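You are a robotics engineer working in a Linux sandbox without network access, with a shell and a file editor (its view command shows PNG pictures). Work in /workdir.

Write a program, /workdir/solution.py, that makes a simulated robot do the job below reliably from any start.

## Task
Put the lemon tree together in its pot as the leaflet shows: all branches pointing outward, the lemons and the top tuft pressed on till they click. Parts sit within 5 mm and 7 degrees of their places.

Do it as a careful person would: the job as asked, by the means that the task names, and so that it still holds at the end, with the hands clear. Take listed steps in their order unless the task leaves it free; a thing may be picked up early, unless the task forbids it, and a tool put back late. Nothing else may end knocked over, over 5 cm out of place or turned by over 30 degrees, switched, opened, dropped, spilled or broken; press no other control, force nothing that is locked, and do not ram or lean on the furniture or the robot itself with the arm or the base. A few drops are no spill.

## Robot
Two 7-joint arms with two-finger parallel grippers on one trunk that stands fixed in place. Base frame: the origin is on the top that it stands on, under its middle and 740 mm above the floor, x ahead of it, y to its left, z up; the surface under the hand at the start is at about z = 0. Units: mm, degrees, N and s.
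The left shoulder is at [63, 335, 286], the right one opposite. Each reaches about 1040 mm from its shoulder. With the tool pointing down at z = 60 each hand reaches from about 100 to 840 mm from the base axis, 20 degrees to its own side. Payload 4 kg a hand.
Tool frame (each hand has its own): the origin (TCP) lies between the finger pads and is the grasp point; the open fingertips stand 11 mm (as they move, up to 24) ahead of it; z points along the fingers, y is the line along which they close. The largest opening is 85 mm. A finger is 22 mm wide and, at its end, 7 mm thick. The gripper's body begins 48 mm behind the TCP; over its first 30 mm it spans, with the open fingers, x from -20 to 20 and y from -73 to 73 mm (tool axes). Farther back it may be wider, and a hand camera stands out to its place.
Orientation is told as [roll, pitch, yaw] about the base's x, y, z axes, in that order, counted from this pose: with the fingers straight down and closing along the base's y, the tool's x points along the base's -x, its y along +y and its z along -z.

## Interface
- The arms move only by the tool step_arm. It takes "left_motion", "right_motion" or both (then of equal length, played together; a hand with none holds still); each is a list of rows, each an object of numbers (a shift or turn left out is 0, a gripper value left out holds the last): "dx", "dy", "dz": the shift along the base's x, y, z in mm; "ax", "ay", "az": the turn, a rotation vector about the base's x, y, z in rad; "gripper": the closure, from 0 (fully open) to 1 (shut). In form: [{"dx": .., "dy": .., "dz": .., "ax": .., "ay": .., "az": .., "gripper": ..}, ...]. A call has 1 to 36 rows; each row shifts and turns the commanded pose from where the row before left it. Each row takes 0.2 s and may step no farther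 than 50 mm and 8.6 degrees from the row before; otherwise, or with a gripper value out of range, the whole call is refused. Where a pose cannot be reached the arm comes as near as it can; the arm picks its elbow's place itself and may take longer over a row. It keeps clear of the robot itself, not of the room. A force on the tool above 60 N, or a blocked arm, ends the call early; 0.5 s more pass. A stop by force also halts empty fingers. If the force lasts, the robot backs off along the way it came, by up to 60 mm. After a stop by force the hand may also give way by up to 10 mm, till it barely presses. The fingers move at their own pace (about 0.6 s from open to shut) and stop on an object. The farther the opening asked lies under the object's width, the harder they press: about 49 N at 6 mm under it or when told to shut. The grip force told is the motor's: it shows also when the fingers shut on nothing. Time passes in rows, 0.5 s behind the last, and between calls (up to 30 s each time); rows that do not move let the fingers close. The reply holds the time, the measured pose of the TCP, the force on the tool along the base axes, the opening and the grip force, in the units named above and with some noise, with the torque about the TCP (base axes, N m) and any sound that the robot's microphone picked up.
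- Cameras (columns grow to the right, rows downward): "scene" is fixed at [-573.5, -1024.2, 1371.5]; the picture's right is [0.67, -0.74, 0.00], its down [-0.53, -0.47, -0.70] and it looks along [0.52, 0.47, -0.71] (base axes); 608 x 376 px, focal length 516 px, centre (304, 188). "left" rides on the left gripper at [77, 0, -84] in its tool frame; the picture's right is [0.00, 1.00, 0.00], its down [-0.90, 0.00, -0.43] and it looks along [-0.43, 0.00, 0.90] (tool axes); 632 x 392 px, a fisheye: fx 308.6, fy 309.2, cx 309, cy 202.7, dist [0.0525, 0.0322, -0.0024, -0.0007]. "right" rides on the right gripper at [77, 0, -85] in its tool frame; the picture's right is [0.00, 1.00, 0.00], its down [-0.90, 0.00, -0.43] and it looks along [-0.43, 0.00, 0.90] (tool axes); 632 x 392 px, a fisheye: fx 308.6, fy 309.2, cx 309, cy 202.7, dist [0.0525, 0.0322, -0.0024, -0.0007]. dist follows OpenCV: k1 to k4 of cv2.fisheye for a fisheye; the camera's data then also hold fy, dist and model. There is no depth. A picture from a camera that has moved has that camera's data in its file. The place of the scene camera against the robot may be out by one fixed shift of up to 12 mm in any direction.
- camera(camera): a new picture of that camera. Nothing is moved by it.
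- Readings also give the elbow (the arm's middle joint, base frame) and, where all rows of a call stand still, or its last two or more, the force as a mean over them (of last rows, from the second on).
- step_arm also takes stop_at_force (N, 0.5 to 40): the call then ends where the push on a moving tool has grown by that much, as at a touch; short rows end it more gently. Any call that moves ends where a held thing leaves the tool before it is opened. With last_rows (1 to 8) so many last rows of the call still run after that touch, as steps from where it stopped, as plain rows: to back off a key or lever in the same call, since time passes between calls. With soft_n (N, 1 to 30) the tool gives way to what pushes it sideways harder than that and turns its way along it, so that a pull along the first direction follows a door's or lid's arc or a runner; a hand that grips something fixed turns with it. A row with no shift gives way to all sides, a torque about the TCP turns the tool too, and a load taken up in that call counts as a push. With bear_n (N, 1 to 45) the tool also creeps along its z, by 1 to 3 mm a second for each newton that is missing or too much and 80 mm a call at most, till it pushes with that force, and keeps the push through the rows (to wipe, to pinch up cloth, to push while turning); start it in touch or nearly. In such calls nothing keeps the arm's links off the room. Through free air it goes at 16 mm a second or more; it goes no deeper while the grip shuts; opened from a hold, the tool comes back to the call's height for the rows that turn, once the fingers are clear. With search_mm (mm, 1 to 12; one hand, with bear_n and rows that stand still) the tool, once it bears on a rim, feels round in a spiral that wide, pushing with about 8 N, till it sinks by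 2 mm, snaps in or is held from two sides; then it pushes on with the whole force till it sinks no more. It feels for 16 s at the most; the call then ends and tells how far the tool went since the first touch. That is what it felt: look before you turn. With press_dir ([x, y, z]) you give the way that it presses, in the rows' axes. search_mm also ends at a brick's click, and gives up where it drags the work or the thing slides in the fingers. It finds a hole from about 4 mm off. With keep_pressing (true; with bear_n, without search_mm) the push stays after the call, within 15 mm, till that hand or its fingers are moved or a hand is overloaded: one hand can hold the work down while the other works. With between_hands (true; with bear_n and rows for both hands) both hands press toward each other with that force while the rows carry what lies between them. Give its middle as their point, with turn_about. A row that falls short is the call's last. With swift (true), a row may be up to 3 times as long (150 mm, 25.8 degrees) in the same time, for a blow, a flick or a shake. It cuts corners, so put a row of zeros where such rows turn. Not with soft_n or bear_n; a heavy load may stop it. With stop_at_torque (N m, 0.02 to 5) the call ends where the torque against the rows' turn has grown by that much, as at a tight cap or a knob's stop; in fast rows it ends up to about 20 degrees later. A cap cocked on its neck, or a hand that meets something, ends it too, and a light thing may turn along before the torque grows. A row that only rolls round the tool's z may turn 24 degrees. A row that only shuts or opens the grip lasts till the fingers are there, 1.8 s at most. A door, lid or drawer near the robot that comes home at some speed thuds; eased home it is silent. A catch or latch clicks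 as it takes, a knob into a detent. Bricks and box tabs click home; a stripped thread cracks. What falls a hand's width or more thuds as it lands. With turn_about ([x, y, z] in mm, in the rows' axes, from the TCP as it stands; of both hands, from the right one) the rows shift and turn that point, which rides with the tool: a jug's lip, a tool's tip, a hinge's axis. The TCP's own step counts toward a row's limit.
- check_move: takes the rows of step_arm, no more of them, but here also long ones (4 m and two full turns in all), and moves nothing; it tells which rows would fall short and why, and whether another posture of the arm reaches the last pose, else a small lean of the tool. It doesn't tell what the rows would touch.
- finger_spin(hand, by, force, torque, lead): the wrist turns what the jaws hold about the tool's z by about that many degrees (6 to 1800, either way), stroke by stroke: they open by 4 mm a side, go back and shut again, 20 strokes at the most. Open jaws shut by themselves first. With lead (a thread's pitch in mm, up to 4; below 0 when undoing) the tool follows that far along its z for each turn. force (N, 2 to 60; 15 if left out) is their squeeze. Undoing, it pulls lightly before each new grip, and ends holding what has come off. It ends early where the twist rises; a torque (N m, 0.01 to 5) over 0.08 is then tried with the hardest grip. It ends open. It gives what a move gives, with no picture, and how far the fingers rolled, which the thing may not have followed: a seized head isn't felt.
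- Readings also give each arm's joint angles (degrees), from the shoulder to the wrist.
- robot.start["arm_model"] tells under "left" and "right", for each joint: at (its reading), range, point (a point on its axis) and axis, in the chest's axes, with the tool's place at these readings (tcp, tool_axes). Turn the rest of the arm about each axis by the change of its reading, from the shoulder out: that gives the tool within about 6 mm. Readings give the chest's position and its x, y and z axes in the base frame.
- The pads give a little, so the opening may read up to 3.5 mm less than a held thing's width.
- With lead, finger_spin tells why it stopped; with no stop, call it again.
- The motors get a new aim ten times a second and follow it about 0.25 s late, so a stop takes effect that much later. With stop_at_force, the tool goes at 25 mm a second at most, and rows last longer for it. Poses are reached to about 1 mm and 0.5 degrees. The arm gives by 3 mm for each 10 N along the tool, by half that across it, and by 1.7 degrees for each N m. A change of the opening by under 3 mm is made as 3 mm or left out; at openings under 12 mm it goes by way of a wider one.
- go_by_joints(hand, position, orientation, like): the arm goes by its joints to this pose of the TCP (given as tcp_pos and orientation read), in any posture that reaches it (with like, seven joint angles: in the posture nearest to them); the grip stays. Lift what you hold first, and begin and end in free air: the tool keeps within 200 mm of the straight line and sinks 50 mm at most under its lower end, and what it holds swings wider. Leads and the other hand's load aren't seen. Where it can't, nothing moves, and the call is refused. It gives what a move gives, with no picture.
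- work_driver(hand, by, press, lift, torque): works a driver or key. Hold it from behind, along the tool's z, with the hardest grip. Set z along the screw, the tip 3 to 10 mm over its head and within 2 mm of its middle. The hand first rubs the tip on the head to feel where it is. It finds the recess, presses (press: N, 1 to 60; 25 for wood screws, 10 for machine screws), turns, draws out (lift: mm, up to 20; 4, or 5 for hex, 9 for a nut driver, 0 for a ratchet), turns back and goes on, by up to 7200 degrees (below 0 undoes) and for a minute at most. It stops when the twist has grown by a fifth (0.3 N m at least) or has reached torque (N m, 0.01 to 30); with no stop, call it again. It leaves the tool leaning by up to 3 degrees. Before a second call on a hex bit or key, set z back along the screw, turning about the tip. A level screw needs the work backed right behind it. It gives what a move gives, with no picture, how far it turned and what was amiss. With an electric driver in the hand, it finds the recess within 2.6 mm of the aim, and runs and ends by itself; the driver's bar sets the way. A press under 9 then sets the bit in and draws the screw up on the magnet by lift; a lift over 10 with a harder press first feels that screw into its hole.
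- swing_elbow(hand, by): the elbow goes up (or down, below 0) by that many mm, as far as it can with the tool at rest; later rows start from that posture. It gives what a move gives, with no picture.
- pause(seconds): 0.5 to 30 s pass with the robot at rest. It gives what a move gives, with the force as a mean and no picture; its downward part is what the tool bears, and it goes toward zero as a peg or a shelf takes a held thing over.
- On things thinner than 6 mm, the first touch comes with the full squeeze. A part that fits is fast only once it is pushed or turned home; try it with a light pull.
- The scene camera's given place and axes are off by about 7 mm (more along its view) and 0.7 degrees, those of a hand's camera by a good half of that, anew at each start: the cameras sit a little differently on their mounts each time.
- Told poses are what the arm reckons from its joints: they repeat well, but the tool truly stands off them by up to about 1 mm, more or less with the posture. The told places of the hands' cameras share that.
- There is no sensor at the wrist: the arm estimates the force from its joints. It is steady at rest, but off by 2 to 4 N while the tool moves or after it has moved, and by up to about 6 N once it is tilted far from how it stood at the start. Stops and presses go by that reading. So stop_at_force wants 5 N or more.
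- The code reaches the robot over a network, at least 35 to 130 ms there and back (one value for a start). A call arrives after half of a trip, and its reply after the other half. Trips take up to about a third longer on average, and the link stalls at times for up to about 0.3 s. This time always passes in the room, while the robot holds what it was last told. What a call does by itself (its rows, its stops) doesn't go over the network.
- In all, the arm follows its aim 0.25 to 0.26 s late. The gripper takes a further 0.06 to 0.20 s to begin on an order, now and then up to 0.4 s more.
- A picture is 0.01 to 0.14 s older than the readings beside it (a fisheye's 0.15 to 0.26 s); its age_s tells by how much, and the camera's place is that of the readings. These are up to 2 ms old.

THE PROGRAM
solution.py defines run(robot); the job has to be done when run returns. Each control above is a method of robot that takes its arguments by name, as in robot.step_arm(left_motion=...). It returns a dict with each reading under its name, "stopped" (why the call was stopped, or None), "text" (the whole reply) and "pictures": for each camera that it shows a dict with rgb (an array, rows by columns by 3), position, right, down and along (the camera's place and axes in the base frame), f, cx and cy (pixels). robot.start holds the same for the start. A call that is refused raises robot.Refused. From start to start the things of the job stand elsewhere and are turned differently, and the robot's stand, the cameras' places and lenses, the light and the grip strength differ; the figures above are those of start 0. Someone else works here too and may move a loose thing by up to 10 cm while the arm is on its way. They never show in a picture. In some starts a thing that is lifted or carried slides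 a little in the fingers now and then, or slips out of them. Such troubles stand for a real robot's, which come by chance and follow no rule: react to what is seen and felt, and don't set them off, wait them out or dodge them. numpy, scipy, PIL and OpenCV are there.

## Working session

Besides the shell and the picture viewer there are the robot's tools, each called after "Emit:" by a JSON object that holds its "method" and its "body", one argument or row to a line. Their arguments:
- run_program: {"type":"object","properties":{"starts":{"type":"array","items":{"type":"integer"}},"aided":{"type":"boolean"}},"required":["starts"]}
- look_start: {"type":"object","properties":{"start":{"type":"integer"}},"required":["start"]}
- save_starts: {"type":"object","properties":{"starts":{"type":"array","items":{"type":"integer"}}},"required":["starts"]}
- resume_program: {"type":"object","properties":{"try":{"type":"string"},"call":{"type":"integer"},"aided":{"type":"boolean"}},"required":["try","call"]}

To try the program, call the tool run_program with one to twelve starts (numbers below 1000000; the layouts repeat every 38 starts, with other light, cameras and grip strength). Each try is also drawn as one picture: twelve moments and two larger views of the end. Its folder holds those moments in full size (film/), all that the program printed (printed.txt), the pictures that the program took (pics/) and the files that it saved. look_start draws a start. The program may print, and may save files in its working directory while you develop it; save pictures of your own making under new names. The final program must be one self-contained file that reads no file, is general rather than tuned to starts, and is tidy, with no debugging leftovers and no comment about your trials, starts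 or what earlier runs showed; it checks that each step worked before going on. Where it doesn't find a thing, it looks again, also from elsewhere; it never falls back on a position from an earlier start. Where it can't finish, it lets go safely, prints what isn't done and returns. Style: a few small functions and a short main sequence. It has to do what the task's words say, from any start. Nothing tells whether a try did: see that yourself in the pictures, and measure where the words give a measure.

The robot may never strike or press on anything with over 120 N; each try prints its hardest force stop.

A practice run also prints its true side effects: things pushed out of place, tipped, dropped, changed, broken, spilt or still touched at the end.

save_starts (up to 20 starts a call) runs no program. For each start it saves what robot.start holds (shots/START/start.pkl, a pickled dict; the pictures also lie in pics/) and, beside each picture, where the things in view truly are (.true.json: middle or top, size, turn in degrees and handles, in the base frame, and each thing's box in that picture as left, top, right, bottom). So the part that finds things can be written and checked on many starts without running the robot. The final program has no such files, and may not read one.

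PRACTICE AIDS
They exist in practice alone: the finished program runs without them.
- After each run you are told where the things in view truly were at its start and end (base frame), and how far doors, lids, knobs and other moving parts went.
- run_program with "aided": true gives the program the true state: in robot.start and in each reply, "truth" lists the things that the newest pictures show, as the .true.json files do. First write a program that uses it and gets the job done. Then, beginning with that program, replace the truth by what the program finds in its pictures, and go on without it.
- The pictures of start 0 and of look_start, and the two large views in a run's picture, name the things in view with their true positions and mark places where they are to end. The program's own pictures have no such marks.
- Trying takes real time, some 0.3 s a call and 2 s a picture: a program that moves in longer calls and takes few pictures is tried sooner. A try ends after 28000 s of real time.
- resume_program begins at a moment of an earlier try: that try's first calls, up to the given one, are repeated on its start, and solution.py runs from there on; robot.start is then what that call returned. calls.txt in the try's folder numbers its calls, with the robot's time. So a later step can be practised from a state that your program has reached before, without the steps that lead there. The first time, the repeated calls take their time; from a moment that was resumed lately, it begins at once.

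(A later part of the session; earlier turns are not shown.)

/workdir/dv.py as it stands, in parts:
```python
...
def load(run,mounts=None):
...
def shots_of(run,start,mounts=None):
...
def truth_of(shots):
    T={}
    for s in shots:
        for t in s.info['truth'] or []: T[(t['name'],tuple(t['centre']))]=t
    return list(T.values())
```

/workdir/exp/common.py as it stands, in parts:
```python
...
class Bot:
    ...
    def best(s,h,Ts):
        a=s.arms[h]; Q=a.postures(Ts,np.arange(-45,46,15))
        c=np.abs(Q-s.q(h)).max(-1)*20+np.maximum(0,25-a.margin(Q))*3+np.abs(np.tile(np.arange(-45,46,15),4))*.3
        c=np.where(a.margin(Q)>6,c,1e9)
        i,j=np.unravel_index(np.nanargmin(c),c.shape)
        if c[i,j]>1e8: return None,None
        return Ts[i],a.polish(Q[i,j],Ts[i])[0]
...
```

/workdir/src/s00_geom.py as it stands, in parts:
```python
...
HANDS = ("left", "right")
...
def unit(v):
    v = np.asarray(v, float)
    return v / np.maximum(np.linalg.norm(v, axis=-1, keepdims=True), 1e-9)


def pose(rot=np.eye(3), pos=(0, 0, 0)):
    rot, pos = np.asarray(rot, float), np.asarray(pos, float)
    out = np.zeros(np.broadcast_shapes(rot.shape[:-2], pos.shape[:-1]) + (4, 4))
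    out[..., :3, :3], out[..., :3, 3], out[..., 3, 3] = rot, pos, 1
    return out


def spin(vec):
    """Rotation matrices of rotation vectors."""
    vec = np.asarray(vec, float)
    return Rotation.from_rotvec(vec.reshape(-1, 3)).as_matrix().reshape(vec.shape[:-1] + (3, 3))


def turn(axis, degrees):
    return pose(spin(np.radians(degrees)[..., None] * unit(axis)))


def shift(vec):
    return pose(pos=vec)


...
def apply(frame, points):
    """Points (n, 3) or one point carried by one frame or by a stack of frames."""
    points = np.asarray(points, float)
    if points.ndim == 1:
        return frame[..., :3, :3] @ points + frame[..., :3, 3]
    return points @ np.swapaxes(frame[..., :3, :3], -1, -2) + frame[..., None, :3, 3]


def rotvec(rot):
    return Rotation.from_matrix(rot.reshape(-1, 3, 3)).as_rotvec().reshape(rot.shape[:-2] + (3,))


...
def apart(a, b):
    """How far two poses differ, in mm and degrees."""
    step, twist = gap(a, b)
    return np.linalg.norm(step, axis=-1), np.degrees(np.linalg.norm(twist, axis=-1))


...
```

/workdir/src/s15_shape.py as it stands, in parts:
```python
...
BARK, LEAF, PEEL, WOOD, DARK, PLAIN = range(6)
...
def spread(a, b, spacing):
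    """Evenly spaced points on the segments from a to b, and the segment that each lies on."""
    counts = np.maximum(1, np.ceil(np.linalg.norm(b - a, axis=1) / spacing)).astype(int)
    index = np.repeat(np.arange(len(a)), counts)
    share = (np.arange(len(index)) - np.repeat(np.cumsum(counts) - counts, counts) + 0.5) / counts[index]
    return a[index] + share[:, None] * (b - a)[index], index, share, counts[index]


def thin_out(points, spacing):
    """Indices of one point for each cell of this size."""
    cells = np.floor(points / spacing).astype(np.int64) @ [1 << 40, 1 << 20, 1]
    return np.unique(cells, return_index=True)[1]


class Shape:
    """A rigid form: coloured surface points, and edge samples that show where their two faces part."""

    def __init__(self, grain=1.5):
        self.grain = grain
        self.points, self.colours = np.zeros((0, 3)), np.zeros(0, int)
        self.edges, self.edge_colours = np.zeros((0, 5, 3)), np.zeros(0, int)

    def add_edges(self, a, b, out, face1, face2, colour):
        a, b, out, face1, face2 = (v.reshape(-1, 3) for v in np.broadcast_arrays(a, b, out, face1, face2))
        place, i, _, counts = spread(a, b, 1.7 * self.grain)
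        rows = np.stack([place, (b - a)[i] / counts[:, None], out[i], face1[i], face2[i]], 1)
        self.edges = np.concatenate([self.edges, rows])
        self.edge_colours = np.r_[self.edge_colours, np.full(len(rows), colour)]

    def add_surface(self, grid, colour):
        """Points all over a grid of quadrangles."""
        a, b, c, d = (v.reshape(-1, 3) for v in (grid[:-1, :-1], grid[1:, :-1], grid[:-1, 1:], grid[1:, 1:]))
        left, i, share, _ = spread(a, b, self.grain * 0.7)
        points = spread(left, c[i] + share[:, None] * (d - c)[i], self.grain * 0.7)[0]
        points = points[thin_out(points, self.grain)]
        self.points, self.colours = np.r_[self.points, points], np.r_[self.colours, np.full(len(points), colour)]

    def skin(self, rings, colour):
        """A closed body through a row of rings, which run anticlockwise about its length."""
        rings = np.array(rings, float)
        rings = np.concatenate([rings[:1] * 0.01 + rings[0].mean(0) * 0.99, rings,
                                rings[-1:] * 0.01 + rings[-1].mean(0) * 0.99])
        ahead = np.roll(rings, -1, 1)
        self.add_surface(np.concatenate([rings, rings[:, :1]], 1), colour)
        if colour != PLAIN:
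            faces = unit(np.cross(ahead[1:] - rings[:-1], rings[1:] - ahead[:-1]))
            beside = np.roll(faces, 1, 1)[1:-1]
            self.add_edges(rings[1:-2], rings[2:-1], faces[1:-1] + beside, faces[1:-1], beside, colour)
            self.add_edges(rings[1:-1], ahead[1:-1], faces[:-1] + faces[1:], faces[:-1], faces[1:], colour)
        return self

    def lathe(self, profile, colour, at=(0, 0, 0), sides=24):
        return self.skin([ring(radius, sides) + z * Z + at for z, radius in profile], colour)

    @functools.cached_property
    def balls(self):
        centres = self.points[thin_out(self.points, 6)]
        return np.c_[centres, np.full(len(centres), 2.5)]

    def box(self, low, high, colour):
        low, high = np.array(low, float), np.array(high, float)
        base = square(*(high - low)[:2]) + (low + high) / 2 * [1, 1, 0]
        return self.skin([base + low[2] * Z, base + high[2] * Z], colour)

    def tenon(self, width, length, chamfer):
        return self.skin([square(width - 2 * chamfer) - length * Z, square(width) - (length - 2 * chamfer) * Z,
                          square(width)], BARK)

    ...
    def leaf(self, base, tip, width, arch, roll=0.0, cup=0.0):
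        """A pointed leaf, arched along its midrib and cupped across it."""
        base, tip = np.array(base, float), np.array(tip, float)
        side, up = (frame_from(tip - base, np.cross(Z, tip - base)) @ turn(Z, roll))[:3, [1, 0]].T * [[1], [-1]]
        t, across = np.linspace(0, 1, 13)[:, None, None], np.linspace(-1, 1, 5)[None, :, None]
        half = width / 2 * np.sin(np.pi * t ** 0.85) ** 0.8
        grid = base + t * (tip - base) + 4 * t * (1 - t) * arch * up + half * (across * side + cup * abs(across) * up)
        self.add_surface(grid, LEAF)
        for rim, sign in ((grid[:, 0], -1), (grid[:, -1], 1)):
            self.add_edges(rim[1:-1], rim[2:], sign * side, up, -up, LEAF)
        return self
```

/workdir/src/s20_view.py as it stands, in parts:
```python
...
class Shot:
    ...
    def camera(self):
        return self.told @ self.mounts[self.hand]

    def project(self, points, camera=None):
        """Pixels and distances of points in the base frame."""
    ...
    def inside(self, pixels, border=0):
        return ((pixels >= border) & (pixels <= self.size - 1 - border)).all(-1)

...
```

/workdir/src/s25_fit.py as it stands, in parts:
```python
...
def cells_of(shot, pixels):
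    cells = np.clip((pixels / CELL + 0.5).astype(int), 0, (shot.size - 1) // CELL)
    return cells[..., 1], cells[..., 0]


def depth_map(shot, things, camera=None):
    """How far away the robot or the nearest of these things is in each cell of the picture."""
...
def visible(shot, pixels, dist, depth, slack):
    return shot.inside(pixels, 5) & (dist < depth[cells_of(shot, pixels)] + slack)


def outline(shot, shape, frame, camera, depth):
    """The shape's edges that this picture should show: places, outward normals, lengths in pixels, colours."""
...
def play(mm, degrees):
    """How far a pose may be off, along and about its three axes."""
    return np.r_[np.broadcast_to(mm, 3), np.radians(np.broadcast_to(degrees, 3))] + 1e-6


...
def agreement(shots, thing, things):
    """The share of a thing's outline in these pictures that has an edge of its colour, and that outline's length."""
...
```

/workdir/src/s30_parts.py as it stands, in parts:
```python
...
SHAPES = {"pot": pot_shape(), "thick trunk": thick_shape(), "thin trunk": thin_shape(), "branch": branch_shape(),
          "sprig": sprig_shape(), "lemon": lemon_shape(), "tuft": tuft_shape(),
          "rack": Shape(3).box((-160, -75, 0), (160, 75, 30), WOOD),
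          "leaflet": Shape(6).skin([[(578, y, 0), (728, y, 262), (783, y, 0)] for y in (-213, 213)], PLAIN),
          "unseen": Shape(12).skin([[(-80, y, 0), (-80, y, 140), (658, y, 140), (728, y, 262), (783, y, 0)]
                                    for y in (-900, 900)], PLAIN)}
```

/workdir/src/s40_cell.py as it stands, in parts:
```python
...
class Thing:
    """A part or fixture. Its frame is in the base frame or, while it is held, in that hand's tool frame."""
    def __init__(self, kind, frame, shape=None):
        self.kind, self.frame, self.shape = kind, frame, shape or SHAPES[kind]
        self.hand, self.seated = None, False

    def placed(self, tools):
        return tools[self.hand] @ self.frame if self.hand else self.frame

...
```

View /workdir/v/a.png

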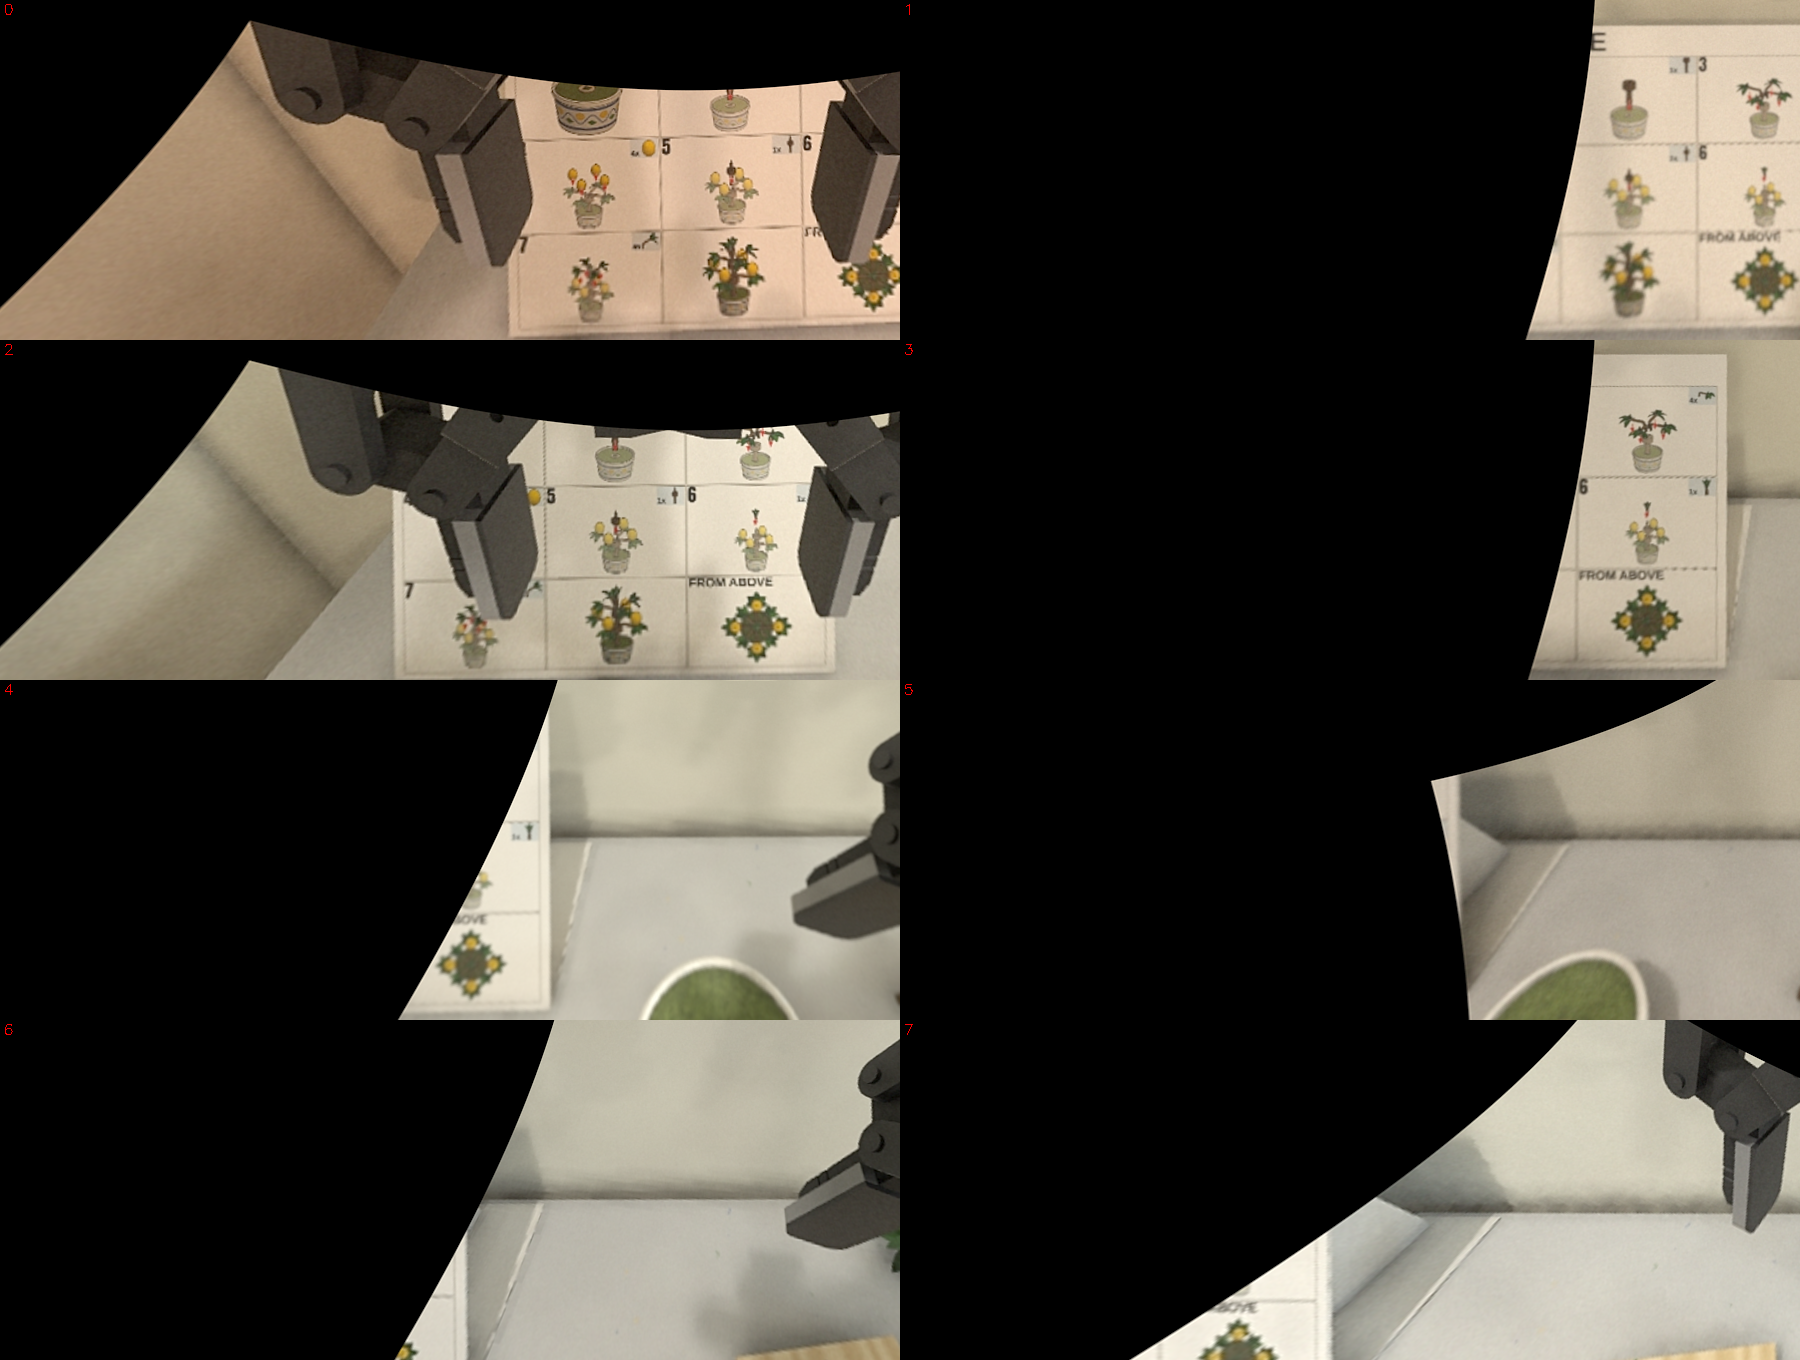

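```bash
cd /workdir && python3 - <<'E'
p='src/s15_shape.py'; t=open(p).read()
old=t[t.index('class Shape'):t.index('    def add_edges')]
new='''def cover(grid, spacing):
    """Points all over a grid of quadrangles."""
    a, b, c, d = (v.reshape(-1, 3) for v in (grid[:-1, :-1], grid[1:, :-1], grid[:-1, 1:], grid[1:, 1:]))
    left, i, share, _ = spread(a, b, spacing * 0.7)
    points = spread(left, c[i] + share[:, None] * (d - c)[i], spacing * 0.7)[0]
    return points[thin_out(points, spacing)]


def scattered(points, count):
    """So many of the points, as far from each other as may be."""
    chosen, dist = [], np.linalg.norm(points - points.mean(0), axis=1)
    for _ in range(count):
        chosen.append(points[np.argmax(dist)])
        dist = np.minimum(dist, np.linalg.norm(points - chosen[-1], axis=1))
    return np.array(chosen)


class Shape:
    """A rigid form: coloured surface points, and edge samples that show where their two faces part."""

    def __init__(self, grain=1.5):
        self.grain, self.cores, self.halo = grain, {}, []
        self.points, self.colours = np.zeros((0, 3)), np.zeros(0, int)
        self.edges, self.edge_colours = np.zeros((0, 5, 3)), np.zeros(0, int)

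    @functools.cached_property
    def balls(self):
        centres = self.points[thin_out(self.points, 6)]
        return np.c_[centres, np.full(len(centres), 2.5)]

    @functools.cached_property
    def probes(self):
        """Points well inside the form and just outside it, with their colours and weights."""
        main, halo = min(self.cores), np.concatenate(self.halo)
        halo = halo[cKDTree(self.points).query(halo)[0] > 6]
        groups = [(scattered(np.concatenate(core), 20), colour, 1 / len(self.cores)) for colour, core in self.cores.items()]
        groups.append((scattered(halo, 20), main, -0.5))
        points, colours, weights = zip(*groups)
        return np.concatenate(points), np.repeat(colours, 20), np.repeat(weights, 20) / 20

'''
t=t.replace(old,new)
old=t[t.index('    def add_surface'):t.index('    def skin')]
new='''    def add_surface(self, grid, colour):
        points = cover(grid, self.grain)
        self.points, self.colours = np.r_[self.points, points], np.r_[self.colours, np.full(len(points), colour)]

'''
t=t.replace(old,new)
t=t.replace('''        rings = np.array(rings, float)
        rings = np.concatenate([rings[:1] * 0.01 + rings[0].mean(0) * 0.99, rings,
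                                rings[-1:] * 0.01 + rings[-1].mean(0) * 0.99])
        ahead = np.roll(rings, -1, 1)
''','''        rings = np.array(rings, float)
        centres = rings.mean(1, keepdims=True)
        if colour in (BARK, PEEL):
            self.cores.setdefault(colour, []).append(cover(0.55 * rings + 0.45 * centres, 3))
            self.halo.append(cover(rings + 9 * unit(rings - centres), 5))
        rings = np.concatenate([rings[:1] * 0.01 + centres[:1] * 0.99, rings, rings[-1:] * 0.01 + centres[-1:] * 0.99])
        ahead = np.roll(rings, -1, 1)
''')
t=t.replace('''    @functools.cached_property
    def balls(self):
        centres = self.points[thin_out(self.points, 6)]
        return np.c_[centres, np.full(len(centres), 2.5)]

    def box''','''    def box''')
t=t.replace('''        self.add_surface(grid, LEAF)
''','''        self.add_surface(grid, LEAF)
        self.cores.setdefault(LEAF, []).append(grid[2:10, 2])
''')
open(p,'w').write(t)
p='src/s40_cell.py'; t=open(p).read()
t=t.replace("self.hand, self.seated = None, False","self.hand, self.pinned, self.seated = None, False, False")
open(p,'w').write(t)
E
cat > src/s45_colour.py <<'E'
from s40_cell import *


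# ---------------------------------------------------------------- colours

def table_white(shots):
    """The colour of the grey table in these pictures."""
    pixels = []
    for shot in shots:
        ground = shot.ground(CELL)
        middle = (abs(ground[..., :2] - (280, 20)) < (280, 400)).all(-1) & (shot.robot_depth > 5e3)
        pixels.append(shot.rgb[::CELL, ::CELL][middle])
    pixels = np.concatenate(pixels)
    tint = np.ptp(np.log(pixels + 4), axis=1)
    pixels = pixels[tint < np.median(tint) + 0.03]
    return np.median(pixels[pixels.sum(1) > np.median(pixels.sum(1))], 0)


def paint(shot, white):
    """Gives a picture a map for each colour, of how likely each pixel shows it."""
    c=np.log(cv2.GaussianBlur(shot.rgb,(0,0),.7)+4)-np.log(white).astype(np.float32)
    rg=c[...,0]-c[...,1]; gb=c[...,1]-c[...,2]; l=c.mean(-1)
    sg=lambda x:1/(1+np.exp(-x))
    shot.maps = np.array([sg((rg-.17)*25)*sg((rg-.75*gb)*25),sg((-rg-.08)*25),sg((gb-1.0)*6),sg((gb-.2)*15)*sg(rg*25),-l])
    shot.cell_maps = np.array([cv2.blur(layer, (CELL, CELL))[::CELL, ::CELL] for layer in shot.maps])
E
cat > src/s55_find.py <<'E'
from s45_colour import *


# ---------------------------------------------------------------- finding things

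GRID = 5
KIT = {"thick trunk": 1, "branch": 4, "lemon": 4, "thin trunk": 1, "tuft": 1, "sprig": 4}


def views_of(shots, depths, points, layers):
    """Sums over the pictures of the layers' values at these points, and how many pictures show each."""
    sums = counts = 0
    for shot, depth in zip(shots, depths):
        pixels, dist = shot.project(points, shot.camera.astype(np.float32))
        seen = visible(shot, pixels, dist, depth, 0)
        sums, counts = sums + layers(shot)[(..., *cells_of(shot, pixels))] * seen, counts + seen
    return sums, counts


def find_leaflet(shots):
    """The leaflet, by its nine drawings; it always leans on the far wall."""
    middles = np.arange(-100.0, 700, 4)
    y, rise, aside, above = np.meshgrid((-135, 0, 135), (52, 140, 228), (0, -42, 42), (-10, 0, 10), indexing="ij")
    points = np.stack([578 + (rise + above) / 2, y + aside, (rise + above) * 0.866], -1) + middles.reshape(-1, 1, 1, 1, 1, 1) * Y
    sums, counts = views_of(shots, [shot.robot_depth for shot in shots], points, lambda shot: shot.cell_maps[DARK])
    dark = sums.sum(-1) / np.maximum(counts.sum(-1), 1)
    contrast = np.clip(dark[..., 0] - dark[..., 1:].max(-1), -0.2, 0.3) * counts.any(-1).all(-1)
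    return Thing("leaflet", shift(middles[np.argmax(ndimage.uniform_filter1d(contrast.sum((1, 2)), 5))] * Y))


def table_of(things):
    """The lowest and the highest corner of the room over the table in which things may lie."""
    middle = next(thing for thing in things if thing.kind == "leaflet").frame[1, 3]
    return np.array([-70, middle - 935, 0]), np.array([775, middle + 345, 135])


def open_view(shot, things):
    """How far each cell of a picture sees: to 0 where it shows a known part or looks past the table."""
    low, high = table_of(things)
    ground = shot.ground(CELL)[..., :2]
    parts = [thing for thing in things if thing.kind in KIT]
    taken = depth_map(shot, parts) < shot.robot_depth
    taken |= (ground[..., 0] < low[0]) | (ground[..., 1] < low[1]) | (ground[..., 1] > high[1])
    return np.where(taken, 0, depth_map(shot, [thing for thing in things if thing.kind not in KIT]))


class Evidence:
    """For the cells of a box, how far the pictures agree that each holds each colour."""

    def __init__(self, shots, depths, low, high):
        self.low = np.asarray(low, float)
        axes = [np.arange(a, b + 1, GRID, dtype=np.float32) for a, b in zip(low, high)]
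        self.grid = np.zeros((DARK, *map(len, axes)), np.float32)
        for k, z in enumerate(axes[2]):
            cells = np.stack(np.broadcast_arrays(axes[0][:, None], axes[1], z), -1)
            sums, counts = views_of(shots, depths, cells, lambda shot: shot.cell_maps[:DARK])
            self.grid[..., k] = sums / (counts + 0.8)

    def peaks(self, colour, count):
        grid = ndimage.gaussian_filter(self.grid[colour], 0.7)
        cells = np.argwhere((grid > 0.25) & (grid >= 0.93 * ndimage.maximum_filter(grid, 3)))
        places = self.low + GRID * cells[np.argsort(-grid[tuple(cells.T)])]
        return places[np.sort(thin_out(places, 9))[:count]]

    def score(self, shape, frames):
        points, colours, weights = shape.probes
        places = apply(frames.astype(np.float32), points)
        cells = np.clip(((places - self.low) / GRID + 0.5).astype(int), 0, np.array(self.grid.shape[1:]) - 1)
        sunk = np.maximum(0, -places[..., weights > 0, 2].min(-1))
        return self.grid[colours, cells[..., 0], cells[..., 1], cells[..., 2]] @ weights - 0.03 * sunk


def level(shots, things, z):
    low, high = table_of(things)
    return Evidence(shots, [open_view(shot, things) for shot in shots], (*low[:2], z), (*high[:2], z))


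def find_racks(shots, things):
    """The two wooden racks, as the largest patches of wood at their height."""
    evidence, racks = level(shots, things, 30), []
    wood = (evidence.grid[[WOOD, PEEL], ..., 0].sum(0) > 0.45).astype(np.uint8)
    wood = cv2.morphologyEx(cv2.morphologyEx(wood, cv2.MORPH_OPEN, np.ones((5, 5))), cv2.MORPH_CLOSE, np.ones((7, 7)))
    patches = ndimage.label(wood)[0]
    for patch in np.argsort(-np.bincount(patches.ravel())[1:])[:2] + 1:
        centre, size, angle = cv2.minAreaRect(np.argwhere(patches == patch).astype(np.float32))
        racks.append(Thing("rack", shift(np.r_[evidence.low[:2] + GRID * np.array(centre), 0]) @ turn(Z, angle + 90 * (size[0] < size[1]))))
    fit(shots, dict.fromkeys(racks, play((10, 10, 0), (0, 0, 5))), things + racks, 8)
    return racks


def find_pot(shots, things):
    """The pot, as the largest patch of green at the height of its moss; its turn is that of the square socket."""
    evidence = level(shots, things, 74)
    moss = ndimage.gaussian_filter(evidence.grid[LEAF, ..., 0], 7)
    place = np.r_[evidence.low[:2] + GRID * np.array(np.unravel_index(np.argmax(moss), moss.shape)), 0]
    return best_turn(shots, Thing("pot", shift(place)), things, range(0, 90, 18), play((8, 8, 0), (0, 0, 15)), 12)


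def best_turn(shots, thing, things, turns, slack, reach):
    """Fits a thing from several turns about its own axis, and leaves it at the one that agrees best."""
    tried = []
    for frame in thing.frame @ turn(Z, np.array(turns)):
        thing.frame = frame
        fit(shots, {thing: slack}, things, reach)
        tried.append((agreement(shots, thing, things)[0], thing.frame))
    thing.frame = max(tried, key=lambda entry: entry[0])[1]
    return thing


def climb(evidence, shape, frames, pivot, scale, rng):
    """Shakes these poses, ever more gently, into better agreement with the evidence."""
    for size in 0.82 ** np.arange(12):
        changes = rng.normal(size=(len(frames), 30, 6)) * scale * size
        changes[:, 0] = 0
        middles = apply(frames, pivot)[:, None]
        tries = pose(spin(changes[..., 3:]), middles + changes[..., :3]) @ shift(-middles) @ frames[:, None]
        frames = tries[np.arange(len(frames)), np.argmax(evidence.score(shape, tries), 1)]
    return frames


def guesses(evidence, kind, pinned, count, rng):
    """The poses at which the evidence speaks most for a part: standing on a rack's pin, or lying anyhow."""
    shape = SHAPES[kind]
    core = np.concatenate(shape.cores[min(shape.cores)])
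    pivot = core[np.argmin(np.linalg.norm(core - core.mean(0), axis=1))]
    turns = turn(Z, np.arange(0, 120, 15)) if pinned else pose(Rotation.random(1200, rng).as_matrix())
    frames = []
    for peak in evidence.peaks(min(shape.cores), 500):
        tries = shift([*peak[:2], 30]) @ turns if pinned else shift(peak) @ turns @ shift(-pivot)
        frames.extend(tries[np.argsort(-evidence.score(shape, tries))[:2]])
    if not frames:
        return []
    frames = climb(evidence, shape, np.array(frames), pivot, play((4, 4, 0), (0, 0, 9)) if pinned else play(4, 12), rng)
    chosen = []
    for frame in frames[np.argsort(-evidence.score(shape, frames))]:
        if len(chosen) < count and all(differ(kind, frame, earlier, pivot) for earlier in chosen):
            chosen.append(frame)
    return chosen


def differ(kind, a, b, pivot):
    """Whether two poses of a part are more than slightly apart."""
    axes = [0, 2] if kind in ("branch", "sprig") else [] if kind == "lemon" else [2]
    return np.linalg.norm(apply(a, pivot) - apply(b, pivot)) > 16 or (abs(a - b)[:3, axes] > 0.5).any()


def footprint(shot, depth, thing):
    """The cells of a picture that a thing covers, and how likely each shows the colour it has there."""
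    pixels, dist = shot.project(apply(thing.frame, thing.shape.points))
    seen = visible(shot, pixels, dist, depth, 3) & (thing.shape.colours < DARK)
    cells = np.ravel_multi_index(cells_of(shot, pixels[seen]), depth.shape)
    likely = np.full(depth.size, -1, np.float32)
    np.maximum.at(likely, cells, shot.cell_maps.reshape(-1, depth.size)[thing.shape.colours[seen], cells])
    return np.flatnonzero(likely >= 0), likely[likely >= 0]


def loose_play(thing):
    return play((5, 5, 0.2), (0.1, 0.1, 15)) if thing.pinned else play(5, 12)


def find_parts(shots, things, kinds, rng, box=None):
    """Those of the wanted parts that the pictures show besides the known things."""
    depths = [open_view(shot, things) for shot in shots]
    evidence, offers = Evidence(shots, depths, *(box or table_of(things))), {}
    for kind in dict.fromkeys(kinds):
        for pinned in (True, False) if kind in ("lemon", "tuft") else (False,):
            for frame in guesses(evidence, kind, pinned, 2 * kinds.count(kind) + 4, rng):
                part = Thing(kind, frame)
                part.pinned = pinned
                fit([shot for shot in shots if shot.inside(shot.project(part.middle())[0])] or shots, {part: loose_play(part)}, things)
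                offers[part] = [footprint(shot, depth, part) for shot, depth in zip(shots, depths)]
    free, found, kinds = [np.ones(depth.size, bool) for depth in depths], [], list(kinds)
    while offers := {part: prints for part, prints in offers.items() if part.kind in kinds}:
        gains = {part: sum((likely - 0.4) @ left[cells] for (cells, likely), left in zip(prints, free)) * (1 + 0.1 * part.pinned)
                 for part, prints in offers.items()}
        part = max(gains, key=gains.get)
        prints = offers.pop(part)
        part.gain = gains[part] / max(1, sum(len(cells) for cells, _ in prints))
        if part.gain > 0.1:
            for (cells, _), left in zip(prints, free):
                left[cells] = False
            found.append(part)
            kinds.remove(part.kind)
    return found
E
cat > t5.py <<'E'
from dv import *
from s55_find import *
import time
STARTS=[1,2,3,4,6,7,9,11,13,15,18,19]
NAME={'painted pot':'pot','long branch':'branch','blossom sprig':'sprig','imitation lemon':'lemon','leaf tuft':'tuft','lemon board':'rack','sprig board':'rack'}
def centre(t):
    P=t.shape.points; return apply(t.frame,(P.min(0)+P.max(0))/2)
def compare(things,truth,lim=5):
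    out=[]
    for t in truth:
        k=NAME.get(t['name'],t['name']); c=[x for x in things if x.kind==k]
        if k=='rack': continue
        if not c: out.append(f'MISSING {k} {t["centre"]}'); continue
        x=min(c,key=lambda x:np.linalg.norm(centre(x)-t['centre'])); d=centre(x)-t['centre']; tilt=np.degrees(np.arccos(x.frame[2,2]))
        if np.linalg.norm(d)>lim+3*(k=='tuft') or abs(tilt-t['tilt'])>6: out.append(f'{k} {t["centre"]} d={d.round()} tilt {tilt:.0f}/{t["tilt"]} gain {getattr(x,"gain",0):.2f}')
    return out
def overlay(shot,things,sc=1):
    im=cv2.resize(np.clip(255*(shot.rgb/255)**.8,0,255).astype(np.uint8),None,fx=sc,fy=sc,interpolation=cv2.INTER_CUBIC); depth=depth_map(shot,things)
    for t in things:
        if not len(t.shape.edges): continue
        P,N,L,C=outline(shot,t.shape,t.placed(shot.tools),shot.camera,depth)
        for u,k in zip((shot.project(P)[0]+.5)*sc-.5,C):
            cv2.circle(im,tuple(np.round(u*16).astype(int)),8,[(0,255,255),(255,0,255),(0,0,255),(0,0,255),(255,255,0)][k],-1,cv2.LINE_AA,4)
    return im
def detect(S,n=12):
    for h in HANDS:
        w=table_white([s for s in S[:n] if s.hand==h])
        for s in S:
            if s.hand==h: paint(s,w)
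    S=S[:n]; T=[time.process_time()]
    things=[find_leaflet(S)]; things+=find_racks(S,things); T.append(time.process_time())
    things.append(find_pot(S,things)); T.append(time.process_time())
    rng=np.random.default_rng(0)
    things+=find_parts(S,things,['lemon']*4,rng); T.append(time.process_time())
    things+=find_parts(S,things,[k for k,n in KIT.items() if k!='lemon' for _ in range(n)],rng); T.append(time.process_time())
    return things,np.diff(T)
if __name__=='__main__':
    for k in map(int,sys.argv[1:]):
        S=shots_of(5,k); things,T=detect(S)
        print(k,'leaflet',things[0].frame[1,3],'time',T,'min gain',round(min(t.gain for t in things[4:]),2),*compare(things,truth_of(S)),sep='  ')
        pickle.dump([(t.kind,t.frame,t.pinned) for t in things],open(f'tmp/det{k}.pkl','wb'))
    grid([overlay(S[i],things,1.4) for i in (0,5,8,10)],2)
E
python3 t5.py 15
```

```text
15  leaflet  180.0  time  [ 0.36  1.03  4.58 13.02]  min gain  0.25  MISSING thick trunk [274.0, -128.0, 17.0]  MISSING thin trunk [284.0, -591.0, 21.0]  branch [86.0, 171.0, 20.0] d=[161. 143.  -5.] tilt 9/9 gain 0.39  sprig [222.0, -541.0, 27.0] d=[114.  57.  22.] tilt 2/143 gain 0.28  branch [402.0, -25.0, 20.0] d=[-1.  4.  5.] tilt 10/9 gain 0.29  sprig [336.0, -487.0, 45.0] d=[-0.  3.  4.] tilt 2/2 gain 0.28  branch [249.0, 316.0, 20.0] d=[-2. -2. -5.] tilt 9/9 gain 0.39  sprig [256.0, -248.0, 20.0] d=[  80. -236.   29.] tilt 2/20 gain 0.28  branch [509.0, 243.0, 37.0] d=[-4.  3.  2.] tilt 3/2 gain 0.34  sprig [361.0, -517.0, 18.0] d=[-25.  33.  31.] tilt 2/91 gain 0.28  tuft [488.0, -343.0, 72.0] d=[-252. -197.  -48.] tilt 71/0 gain 0.25
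```

View /workdir/v/a.png

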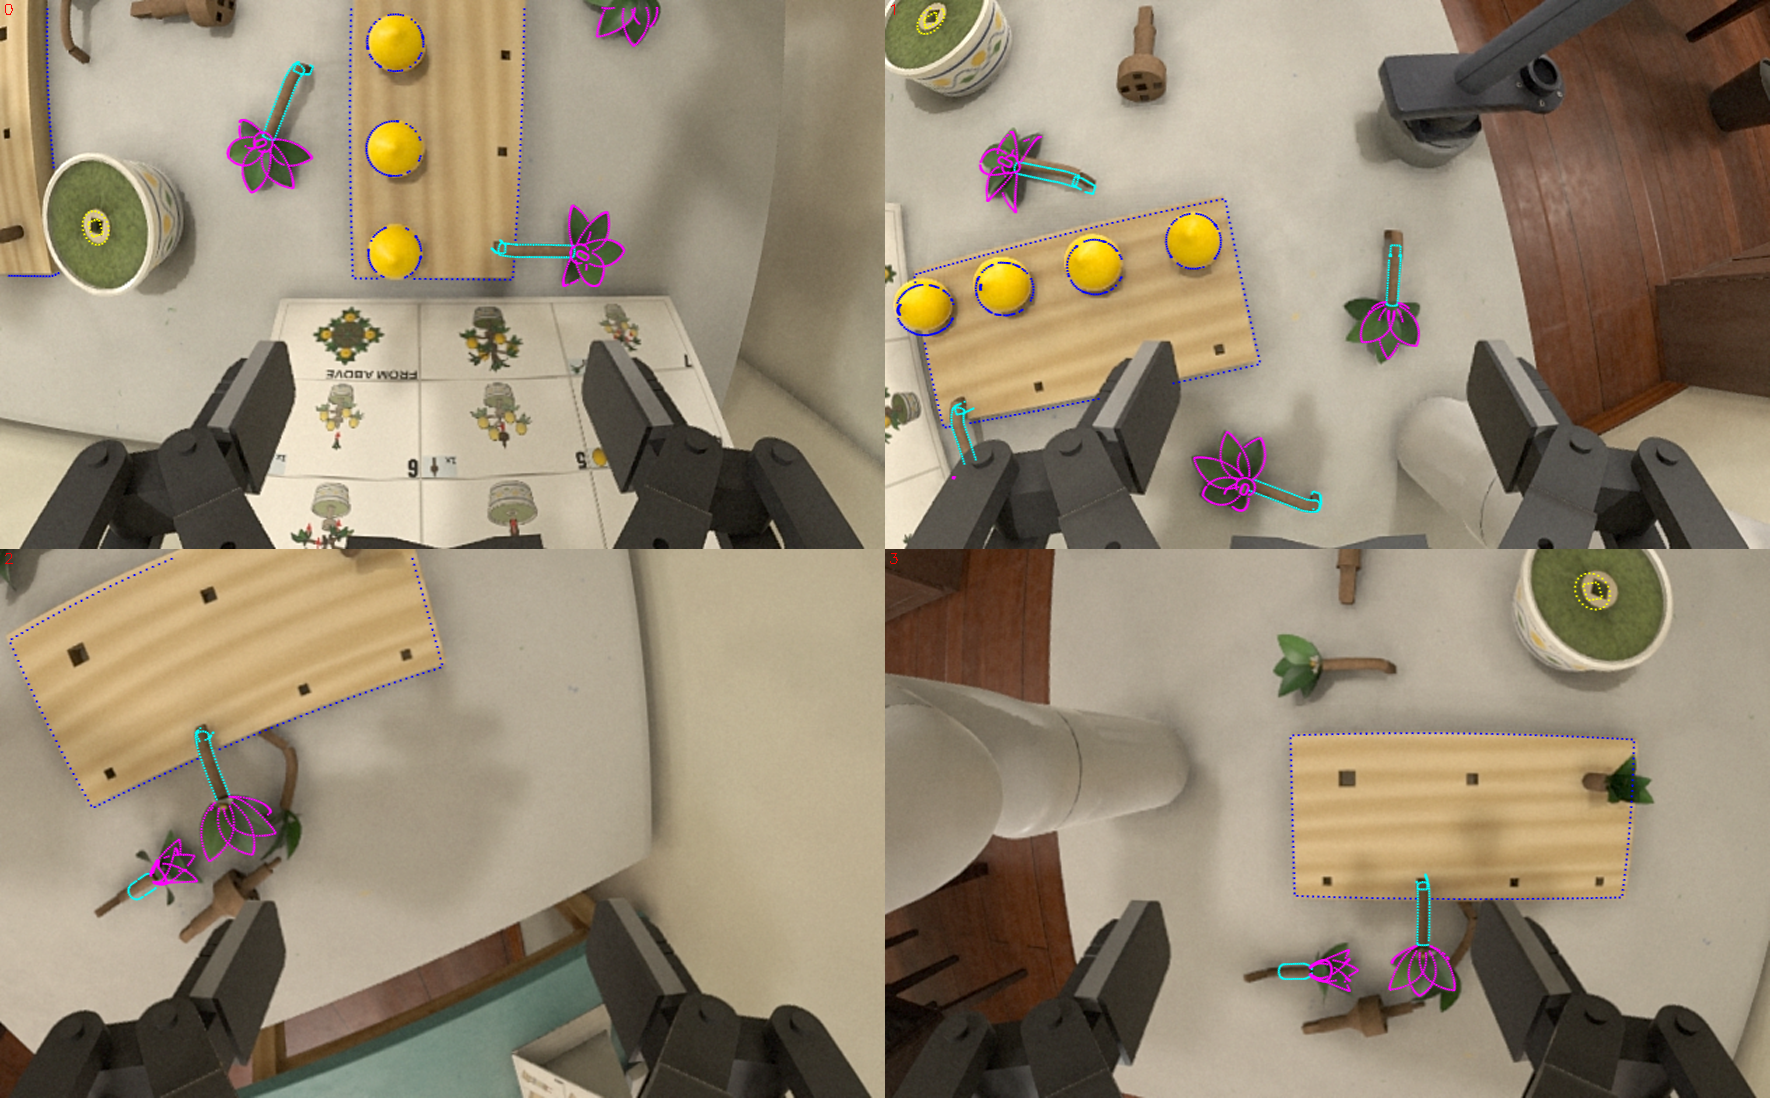

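```bash
cd /workdir && cat > t6.py <<'E'
from t5 import *
def from_truth(t):
    k=NAME.get(t['name'],t['name']); c=np.array(t['centre'],float); P=SHAPES[k].points; m=(P.min(0)+P.max(0))/2
    if 'trunk' in k: F=shift(c)@turn(Z,t['yaw']-90)@turn(Y,t['tilt'])@shift(-m)
    elif k=='tuft': F=shift([c[0],c[1],30])
    else: F=shift(c)@turn(Z,t['yaw'])@turn(Y,t['tilt'])@shift(-m)
    return Thing(k,F)
def base(k):
    S=shots_of(5,k)
    for h in HANDS:
        w=table_white([s for s in S[:12] if s.hand==h])
        for s in S:
            if s.hand==h: paint(s,w); s.white=w
    V=S[:12]; things=[find_leaflet(V)]; things+=find_racks(V,things); things.append(find_pot(V,things))
    truth=truth_of(S)
    for t in truth:
        if 'lemon'==NAME.get(t['name']): l=Thing('lemon',shift([*t['centre'][:2],30])); l.pinned=True; things.append(l)
    free={t:play((5,5,0),(0,0,5)) for t in things[1:]}
    fit(S,free,things,8,mount=play(5,.5)); fit(S,free,things,3,mount=play(5,.5))
    return S,things,truth
if __name__=='__main__':
    data={c:[] for c in range(7)}
    for k in STARTS:
        S,things,truth=base(k); M=S[0].mounts
        print(k,things[0].frame[1,3],[np.r_[M[h][:3,3],np.degrees(rotvec(M[h][:3,:3]))].round(2) for h in HANDS],[round(agreement(S,t,things)[0],2) for t in things[1:5]])
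        parts=[from_truth(t) for t in truth if NAME.get(t['name'],t['name']) in KIT and 'lemon' not in t['name']]
        things+=parts
        for p in parts: fit(S,{p:play(3,8)},things,4); p.ok=agreement(S,p,things)[0]
        print('    ',[(p.kind[:5],round(p.ok,2)) for p in parts])
        pickle.dump((M,[(t.kind,t.frame,getattr(t,'ok',1)) for t in things]),open(f'tmp/gt{k}.pkl','wb'))
E
python3 t6.py 2>&1 | sed 's/np.float64//g; s/array//g'
```

```text
1 184.0 [([ 2.88,  0.28, -3.57,  0.08, -0.21,  0.15]), ([-0.33,  0.3 ,  0.54,  0.26, -0.07,  0.3 ])] [(0.93), (0.66), (0.09), (0.97)]
     [('thick', (0.88)), ('thin ', (0.76)), ('branc', (0.6)), ('sprig', (0.66)), ('branc', (0.56)), ('sprig', (0.67)), ('branc', (0.75)), ('sprig', (0.64)), ('branc', (0.6)), ('sprig', (0.69)), ('tuft', (0.55))]
2 456.0 [([ 4.67, -0.72, -0.37,  0.07,  0.13,  0.18]), ([-1.67,  1.9 , -5.45,  0.26,  0.3 , -0.2 ])] [(0.97), (0.96), (1.0), (0.98)]
     [('thick', (0.74)), ('thin ', (0.79)), ('branc', (0.51)), ('sprig', (0.54)), ('branc', (0.6)), ('sprig', (0.62)), ('branc', (0.54)), ('sprig', (0.01)), ('branc', (0.56)), ('sprig', (0.65)), ('tuft', (0.55))]
3 300.0 [([ 4.25,  0.56, -1.44,  0.44, -0.1 , -0.24]), ([-0.1 ,  1.1 , -9.49, -0.21,  0.28, -0.03])] [(0.59), (0.93), (1.0), (1.0)]
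     [('thick', (0.77)), ('thin ', (0.85)), ('branc', (0.59)), ('sprig', (0.01)), ('branc', (0.61)), ('sprig', (0.52)), ('branc', (0.59)), ('sprig', (0.63)), ('branc', (0.59)), ('sprig', (0.63)), ('tuft', (0.64))]
4 68.0 [([-0.25,  3.54, 10.77, -0.09,  0.07,  0.31]), ([ 0.35,  0.65, -9.23, -0.24,  0.58, -0.3 ])] [(0.95), (0.94), (0.88), (1.0)]
     [('thick', (0.76)), ('thin ', (0.75)), ('branc', (0.55)), ('sprig', (0.6)), ('branc', (0.56)), ('sprig', (0.64)), ('branc', (0.62)), ('sprig', (0.66)), ('branc', (0.59)), ('sprig', (0.6)), ('tuft', (0.61))]
6 188.0 [([ 1.59, -0.61, 13.06, -0.07, -0.05, -0.33]), ([ 4.28, -5.71, -9.67,  0.02, -0.14,  0.19])] [(0.95), (0.95), (1.0), (1.0)]
     [('thick', (0.82)), ('thin ', (0.82)), ('branc', (0.59)), ('sprig', (0.65)), ('branc', (0.56)), ('sprig', (0.7)), ('branc', (0.64)), ('sprig', (0.62)), ('branc', (0.59)), ('sprig', (0.07)), ('tuft', (0.62))]
7 496.0 [([-0.83, -4.15, -5.33, -0.41,  0.14, -0.13]), ([-2.47,  0.82,  1.58,  0.03,  0.03, -0.14])] [(0.97), (0.89), (1.0), (1.0)]
     [('thick', (0.79)), ('thin ', (0.81)), ('branc', (0.57)), ('sprig', (0.64)), ('branc', (0.56)), ('sprig', (0.58)), ('branc', (0.6)), ('sprig', (0.65)), ('branc', (0.59)), ('sprig', (0.62)), ('tuft', (0.61))]
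9 452.0 [([ 0.84,  0.4 , -9.41, -0.24, -0.13,  0.04]), ([-4.01, -0.15,  0.95, -0.33,  0.05,  0.29])] [(0.96), (0.59), (0.99), (1.0)]
     [('thick', (0.83)), ('thin ', (0.85)), ('branc', (0.59)), ('sprig', (0.05)), ('branc', (0.6)), ('sprig', (0.63)), ('branc', (0.57)), ('sprig', (0.6)), ('branc', (0.58)), ('sprig', (0.66)), ('tuft', (0.6))]
11 76.0 [([-0.63, -1.96, -4.49,  0.02,  0.13, -0.13]), ([ 3.31,  1.3 ,  1.97, -0.16, -0.11,  0.03])] [(0.91), (0.91), (1.0), (0.97)]
     [('thick', (0.14)), ('thin ', (0.81)), ('branc', (0.57)), ('sprig', (0.57)), ('branc', (0.6)), ('sprig', (0.68)), ('branc', (0.58)), ('sprig', (0.6)), ('branc', (0.57)), ('sprig', (0.6)), ('tuft', (0.61))]
13 -68.0 [([-0.86,  0.06,  1.34,  0.34, -0.5 , -0.17]), ([ 7.05, -0.5 , -5.26, -0.29, -0.58,  0.01])] [(0.92), (0.02), (0.0), (0.98)]
     [('thick', (0.88)), ('thin ', (0.81)), ('branc', (0.57)), ('sprig', (0.66)), ('branc', (0.58)), ('sprig', (0.0)), ('branc', (0.58)), ('sprig', (0.62)), ('branc', (0.57)), ('sprig', (0.69)), ('tuft', (0.65))]
15 180.0 [([-1.19,  6.72, -0.87,  0.23, -0.12,  0.11]), ([-2.12,  2.27,  6.89, -0.17,  0.54, -0.22])] [(0.96), (0.95), (1.0), (0.96)]
     [('thick', (0.83)), ('thin ', (0.71)), ('branc', (0.6)), ('sprig', (0.1)), ('branc', (0.56)), ('sprig', (0.53)), ('branc', (0.55)), ('sprig', (0.67)), ('branc', (0.57)), ('sprig', (0.06)), ('tuft', (0.6))]
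18 540.0 [([-0.46, -0.46,  3.45,  0.06, -0.39,  0.23]), ([ 1.51,  5.  ,  6.11, -0.36,  0.49,  0.2 ])] [(0.97), (0.94), (1.0), (1.0)]
     [('thick', (0.83)), ('thin ', (0.81)), ('branc', (0.61)), ('sprig', (0.66)), ('branc', (0.6)), ('sprig', (0.6)), ('branc', (0.58)), ('sprig', (0.64)), ('branc', (0.58)), ('sprig', (0.61)), ('tuft', (0.57))]
19 472.0 [([ 1.52,  0.2 , -6.68,  0.32, -0.03, -0.03]), ([ 3.48,  3.46, -3.54, -0.22,  0.13,  0.24])] [(0.98), (0.91), (1.0), (0.99)]
     [('thick', (0.8)), ('thin ', (0.77)), ('branc', (0.59)), ('sprig', (0.67)), ('branc', (0.61)), ('sprig', (0.65)), ('branc', (0.54)), ('sprig', (0.07)), ('branc', (0.57)), ('sprig', (0.67)), ('tuft', (0.65))]
```

```bash
cd /workdir && cat > t7.py <<'E'
from t5 import *
def labels(s,things):
    H,W=s.rgb.shape[:2]; lab=np.full((H,W),-1); dep=np.full((H,W),1e4,np.float32)
    for t in things:
        P=apply(t.frame,t.shape.points); px,d=s.project(P); keep=s.inside(px); 
        r=np.ceil(t.shape.grain*s.focal[0]/d*.5).astype(int)
        l=np.full((H,W),-1,np.int16); dd=np.full((H,W),1e4,np.float32)
        o=np.argsort(-d); o=o[keep[o]]
        if not len(o): continue
        col=t.shape.colours if t.ok>.45 and t.kind!='leaflet' else np.full(len(P),9)
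        R=int(np.median(r[o]))
        for dx in range(-R+1,R+1):
            for dy in range(-R+1,R+1):
                u=np.clip((px[o,0]+dx).astype(int),0,W-1); v=np.clip((px[o,1]+dy).astype(int),0,H-1)
                m=d[o]<dd[v,u]; l[v[m],u[m]]=col[o][m]; dd[v[m],u[m]]=d[o][m]
        m=dd<dep; lab[m]=l[m]; dep[m]=dd[m]
    rd=cv2.resize(s.robot_depth,None,fx=3,fy=3,interpolation=0)[:H,:W]; lab[rd<dep]=8
    g=s.ground(1); lo,hi=table_of(things)
    off=(g[...,0]<lo[0]-20)|(g[...,1]<lo[1]-20)|(g[...,1]>hi[1]+20)
    lab[(lab==-1)&off]=7; lab[lab==-1]=6
    for t in things:
        if t.ok<=.45 and t.kind in KIT:
            c,d=s.project(t.middle()); m=np.hypot(*(np.indices((H,W))[::-1]-c[:,None,None]))<90*308/d; lab[m]=9
    out=np.full((H,W),-1)
    for c in range(9):
        k=3 if c<2 else 7
        out[cv2.erode((lab==c).astype(np.uint8),np.ones((k,k)))>0]=c
    return out
if __name__=='__main__':
    rng=np.random.default_rng(0); D=[]
    for k in STARTS:
        if k in (13,): continue
        M,G=pickle.load(open(f'tmp/gt{k}.pkl','rb')); S=shots_of(5,k,M); things=[]
        for kind,F,ok in G: t=Thing(kind,F); t.ok=ok; things.append(t)
        for t in things[1:4]: t.ok=1 if not((k==1 and t is not things[1]) or (k,things.index(t)) in ((3,1),(9,2))) else 0
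        for h in HANDS:
            w=table_white([s for s in S[:12] if s.hand==h])
            for s in S:
                if s.hand!=h: continue
                L=labels(s,things); rgb=cv2.GaussianBlur(s.rgb,(0,0),.7)
                for c in range(9):
                    px=rgb[L==c]
                    if len(px): px=px[rng.choice(len(px),min(len(px),1500 if c==6 else 500),replace=False)]; D.append(np.c_[px,np.tile(w,(len(px),1)),np.full(len(px),c),np.full(len(px),k)])
    D=np.concatenate(D); np.save('tmp/colours.npy',D); print(np.bincount(D[:,6].astype(int)))
E
python3 t7.py && cat > t8.py <<'E'
from dv import *
D=np.load('tmp/colours.npy'); c=np.log(D[:,:3]/D[:,3:6]+.04); rg=c[:,0]-c[:,1]; gb=c[:,1]-c[:,2]; l=c.mean(1); L=D[:,6].astype(int)
col={0:(255,60,60),1:(0,255,0),2:(255,255,0),3:(255,170,60),6:(200,200,200),7:(200,0,255),8:(60,120,255)}
ims=[]
for (x,xr),(y,yr) in (((rg,(-.7,.9)),(gb,(-.3,1.3))),((rg,(-.7,.9)),(l,(-3,.6))),((gb,(-.3,1.3)),(l,(-3,.6)))):
    im=np.zeros((500,500,3))
    for k,cc in col.items():
        H=np.histogram2d(y[L==k],x[L==k],250,[yr,xr])[0][::-1]; H=np.log1p(H/(L==k).sum()*3e4)/4
        im+=cv2.resize(np.clip(H,0,1),None,fx=2,fy=2,interpolation=0)[...,None]*cc*.8
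    im=np.clip(im,0,255)
    for v in np.arange(-3,2,.2):
        u=int((v-xr[0])/(xr[1]-xr[0])*500); cv2.putText(im,f'{v:.1f}',(u-8,495),0,.35,(255,255,255))
        u=int(500-(v-yr[0])/(yr[1]-yr[0])*500); cv2.putText(im,f'{v:.1f}',(0,u+4),0,.35,(255,255,255))
    ims.append(im)
grid(ims,3,labels=['rg/gb','rg/l','gb/l'])
E
python3 t8.py
```

```text
[ 89941  90996  58829  83885      0  58519 297000  96217  99000]
```

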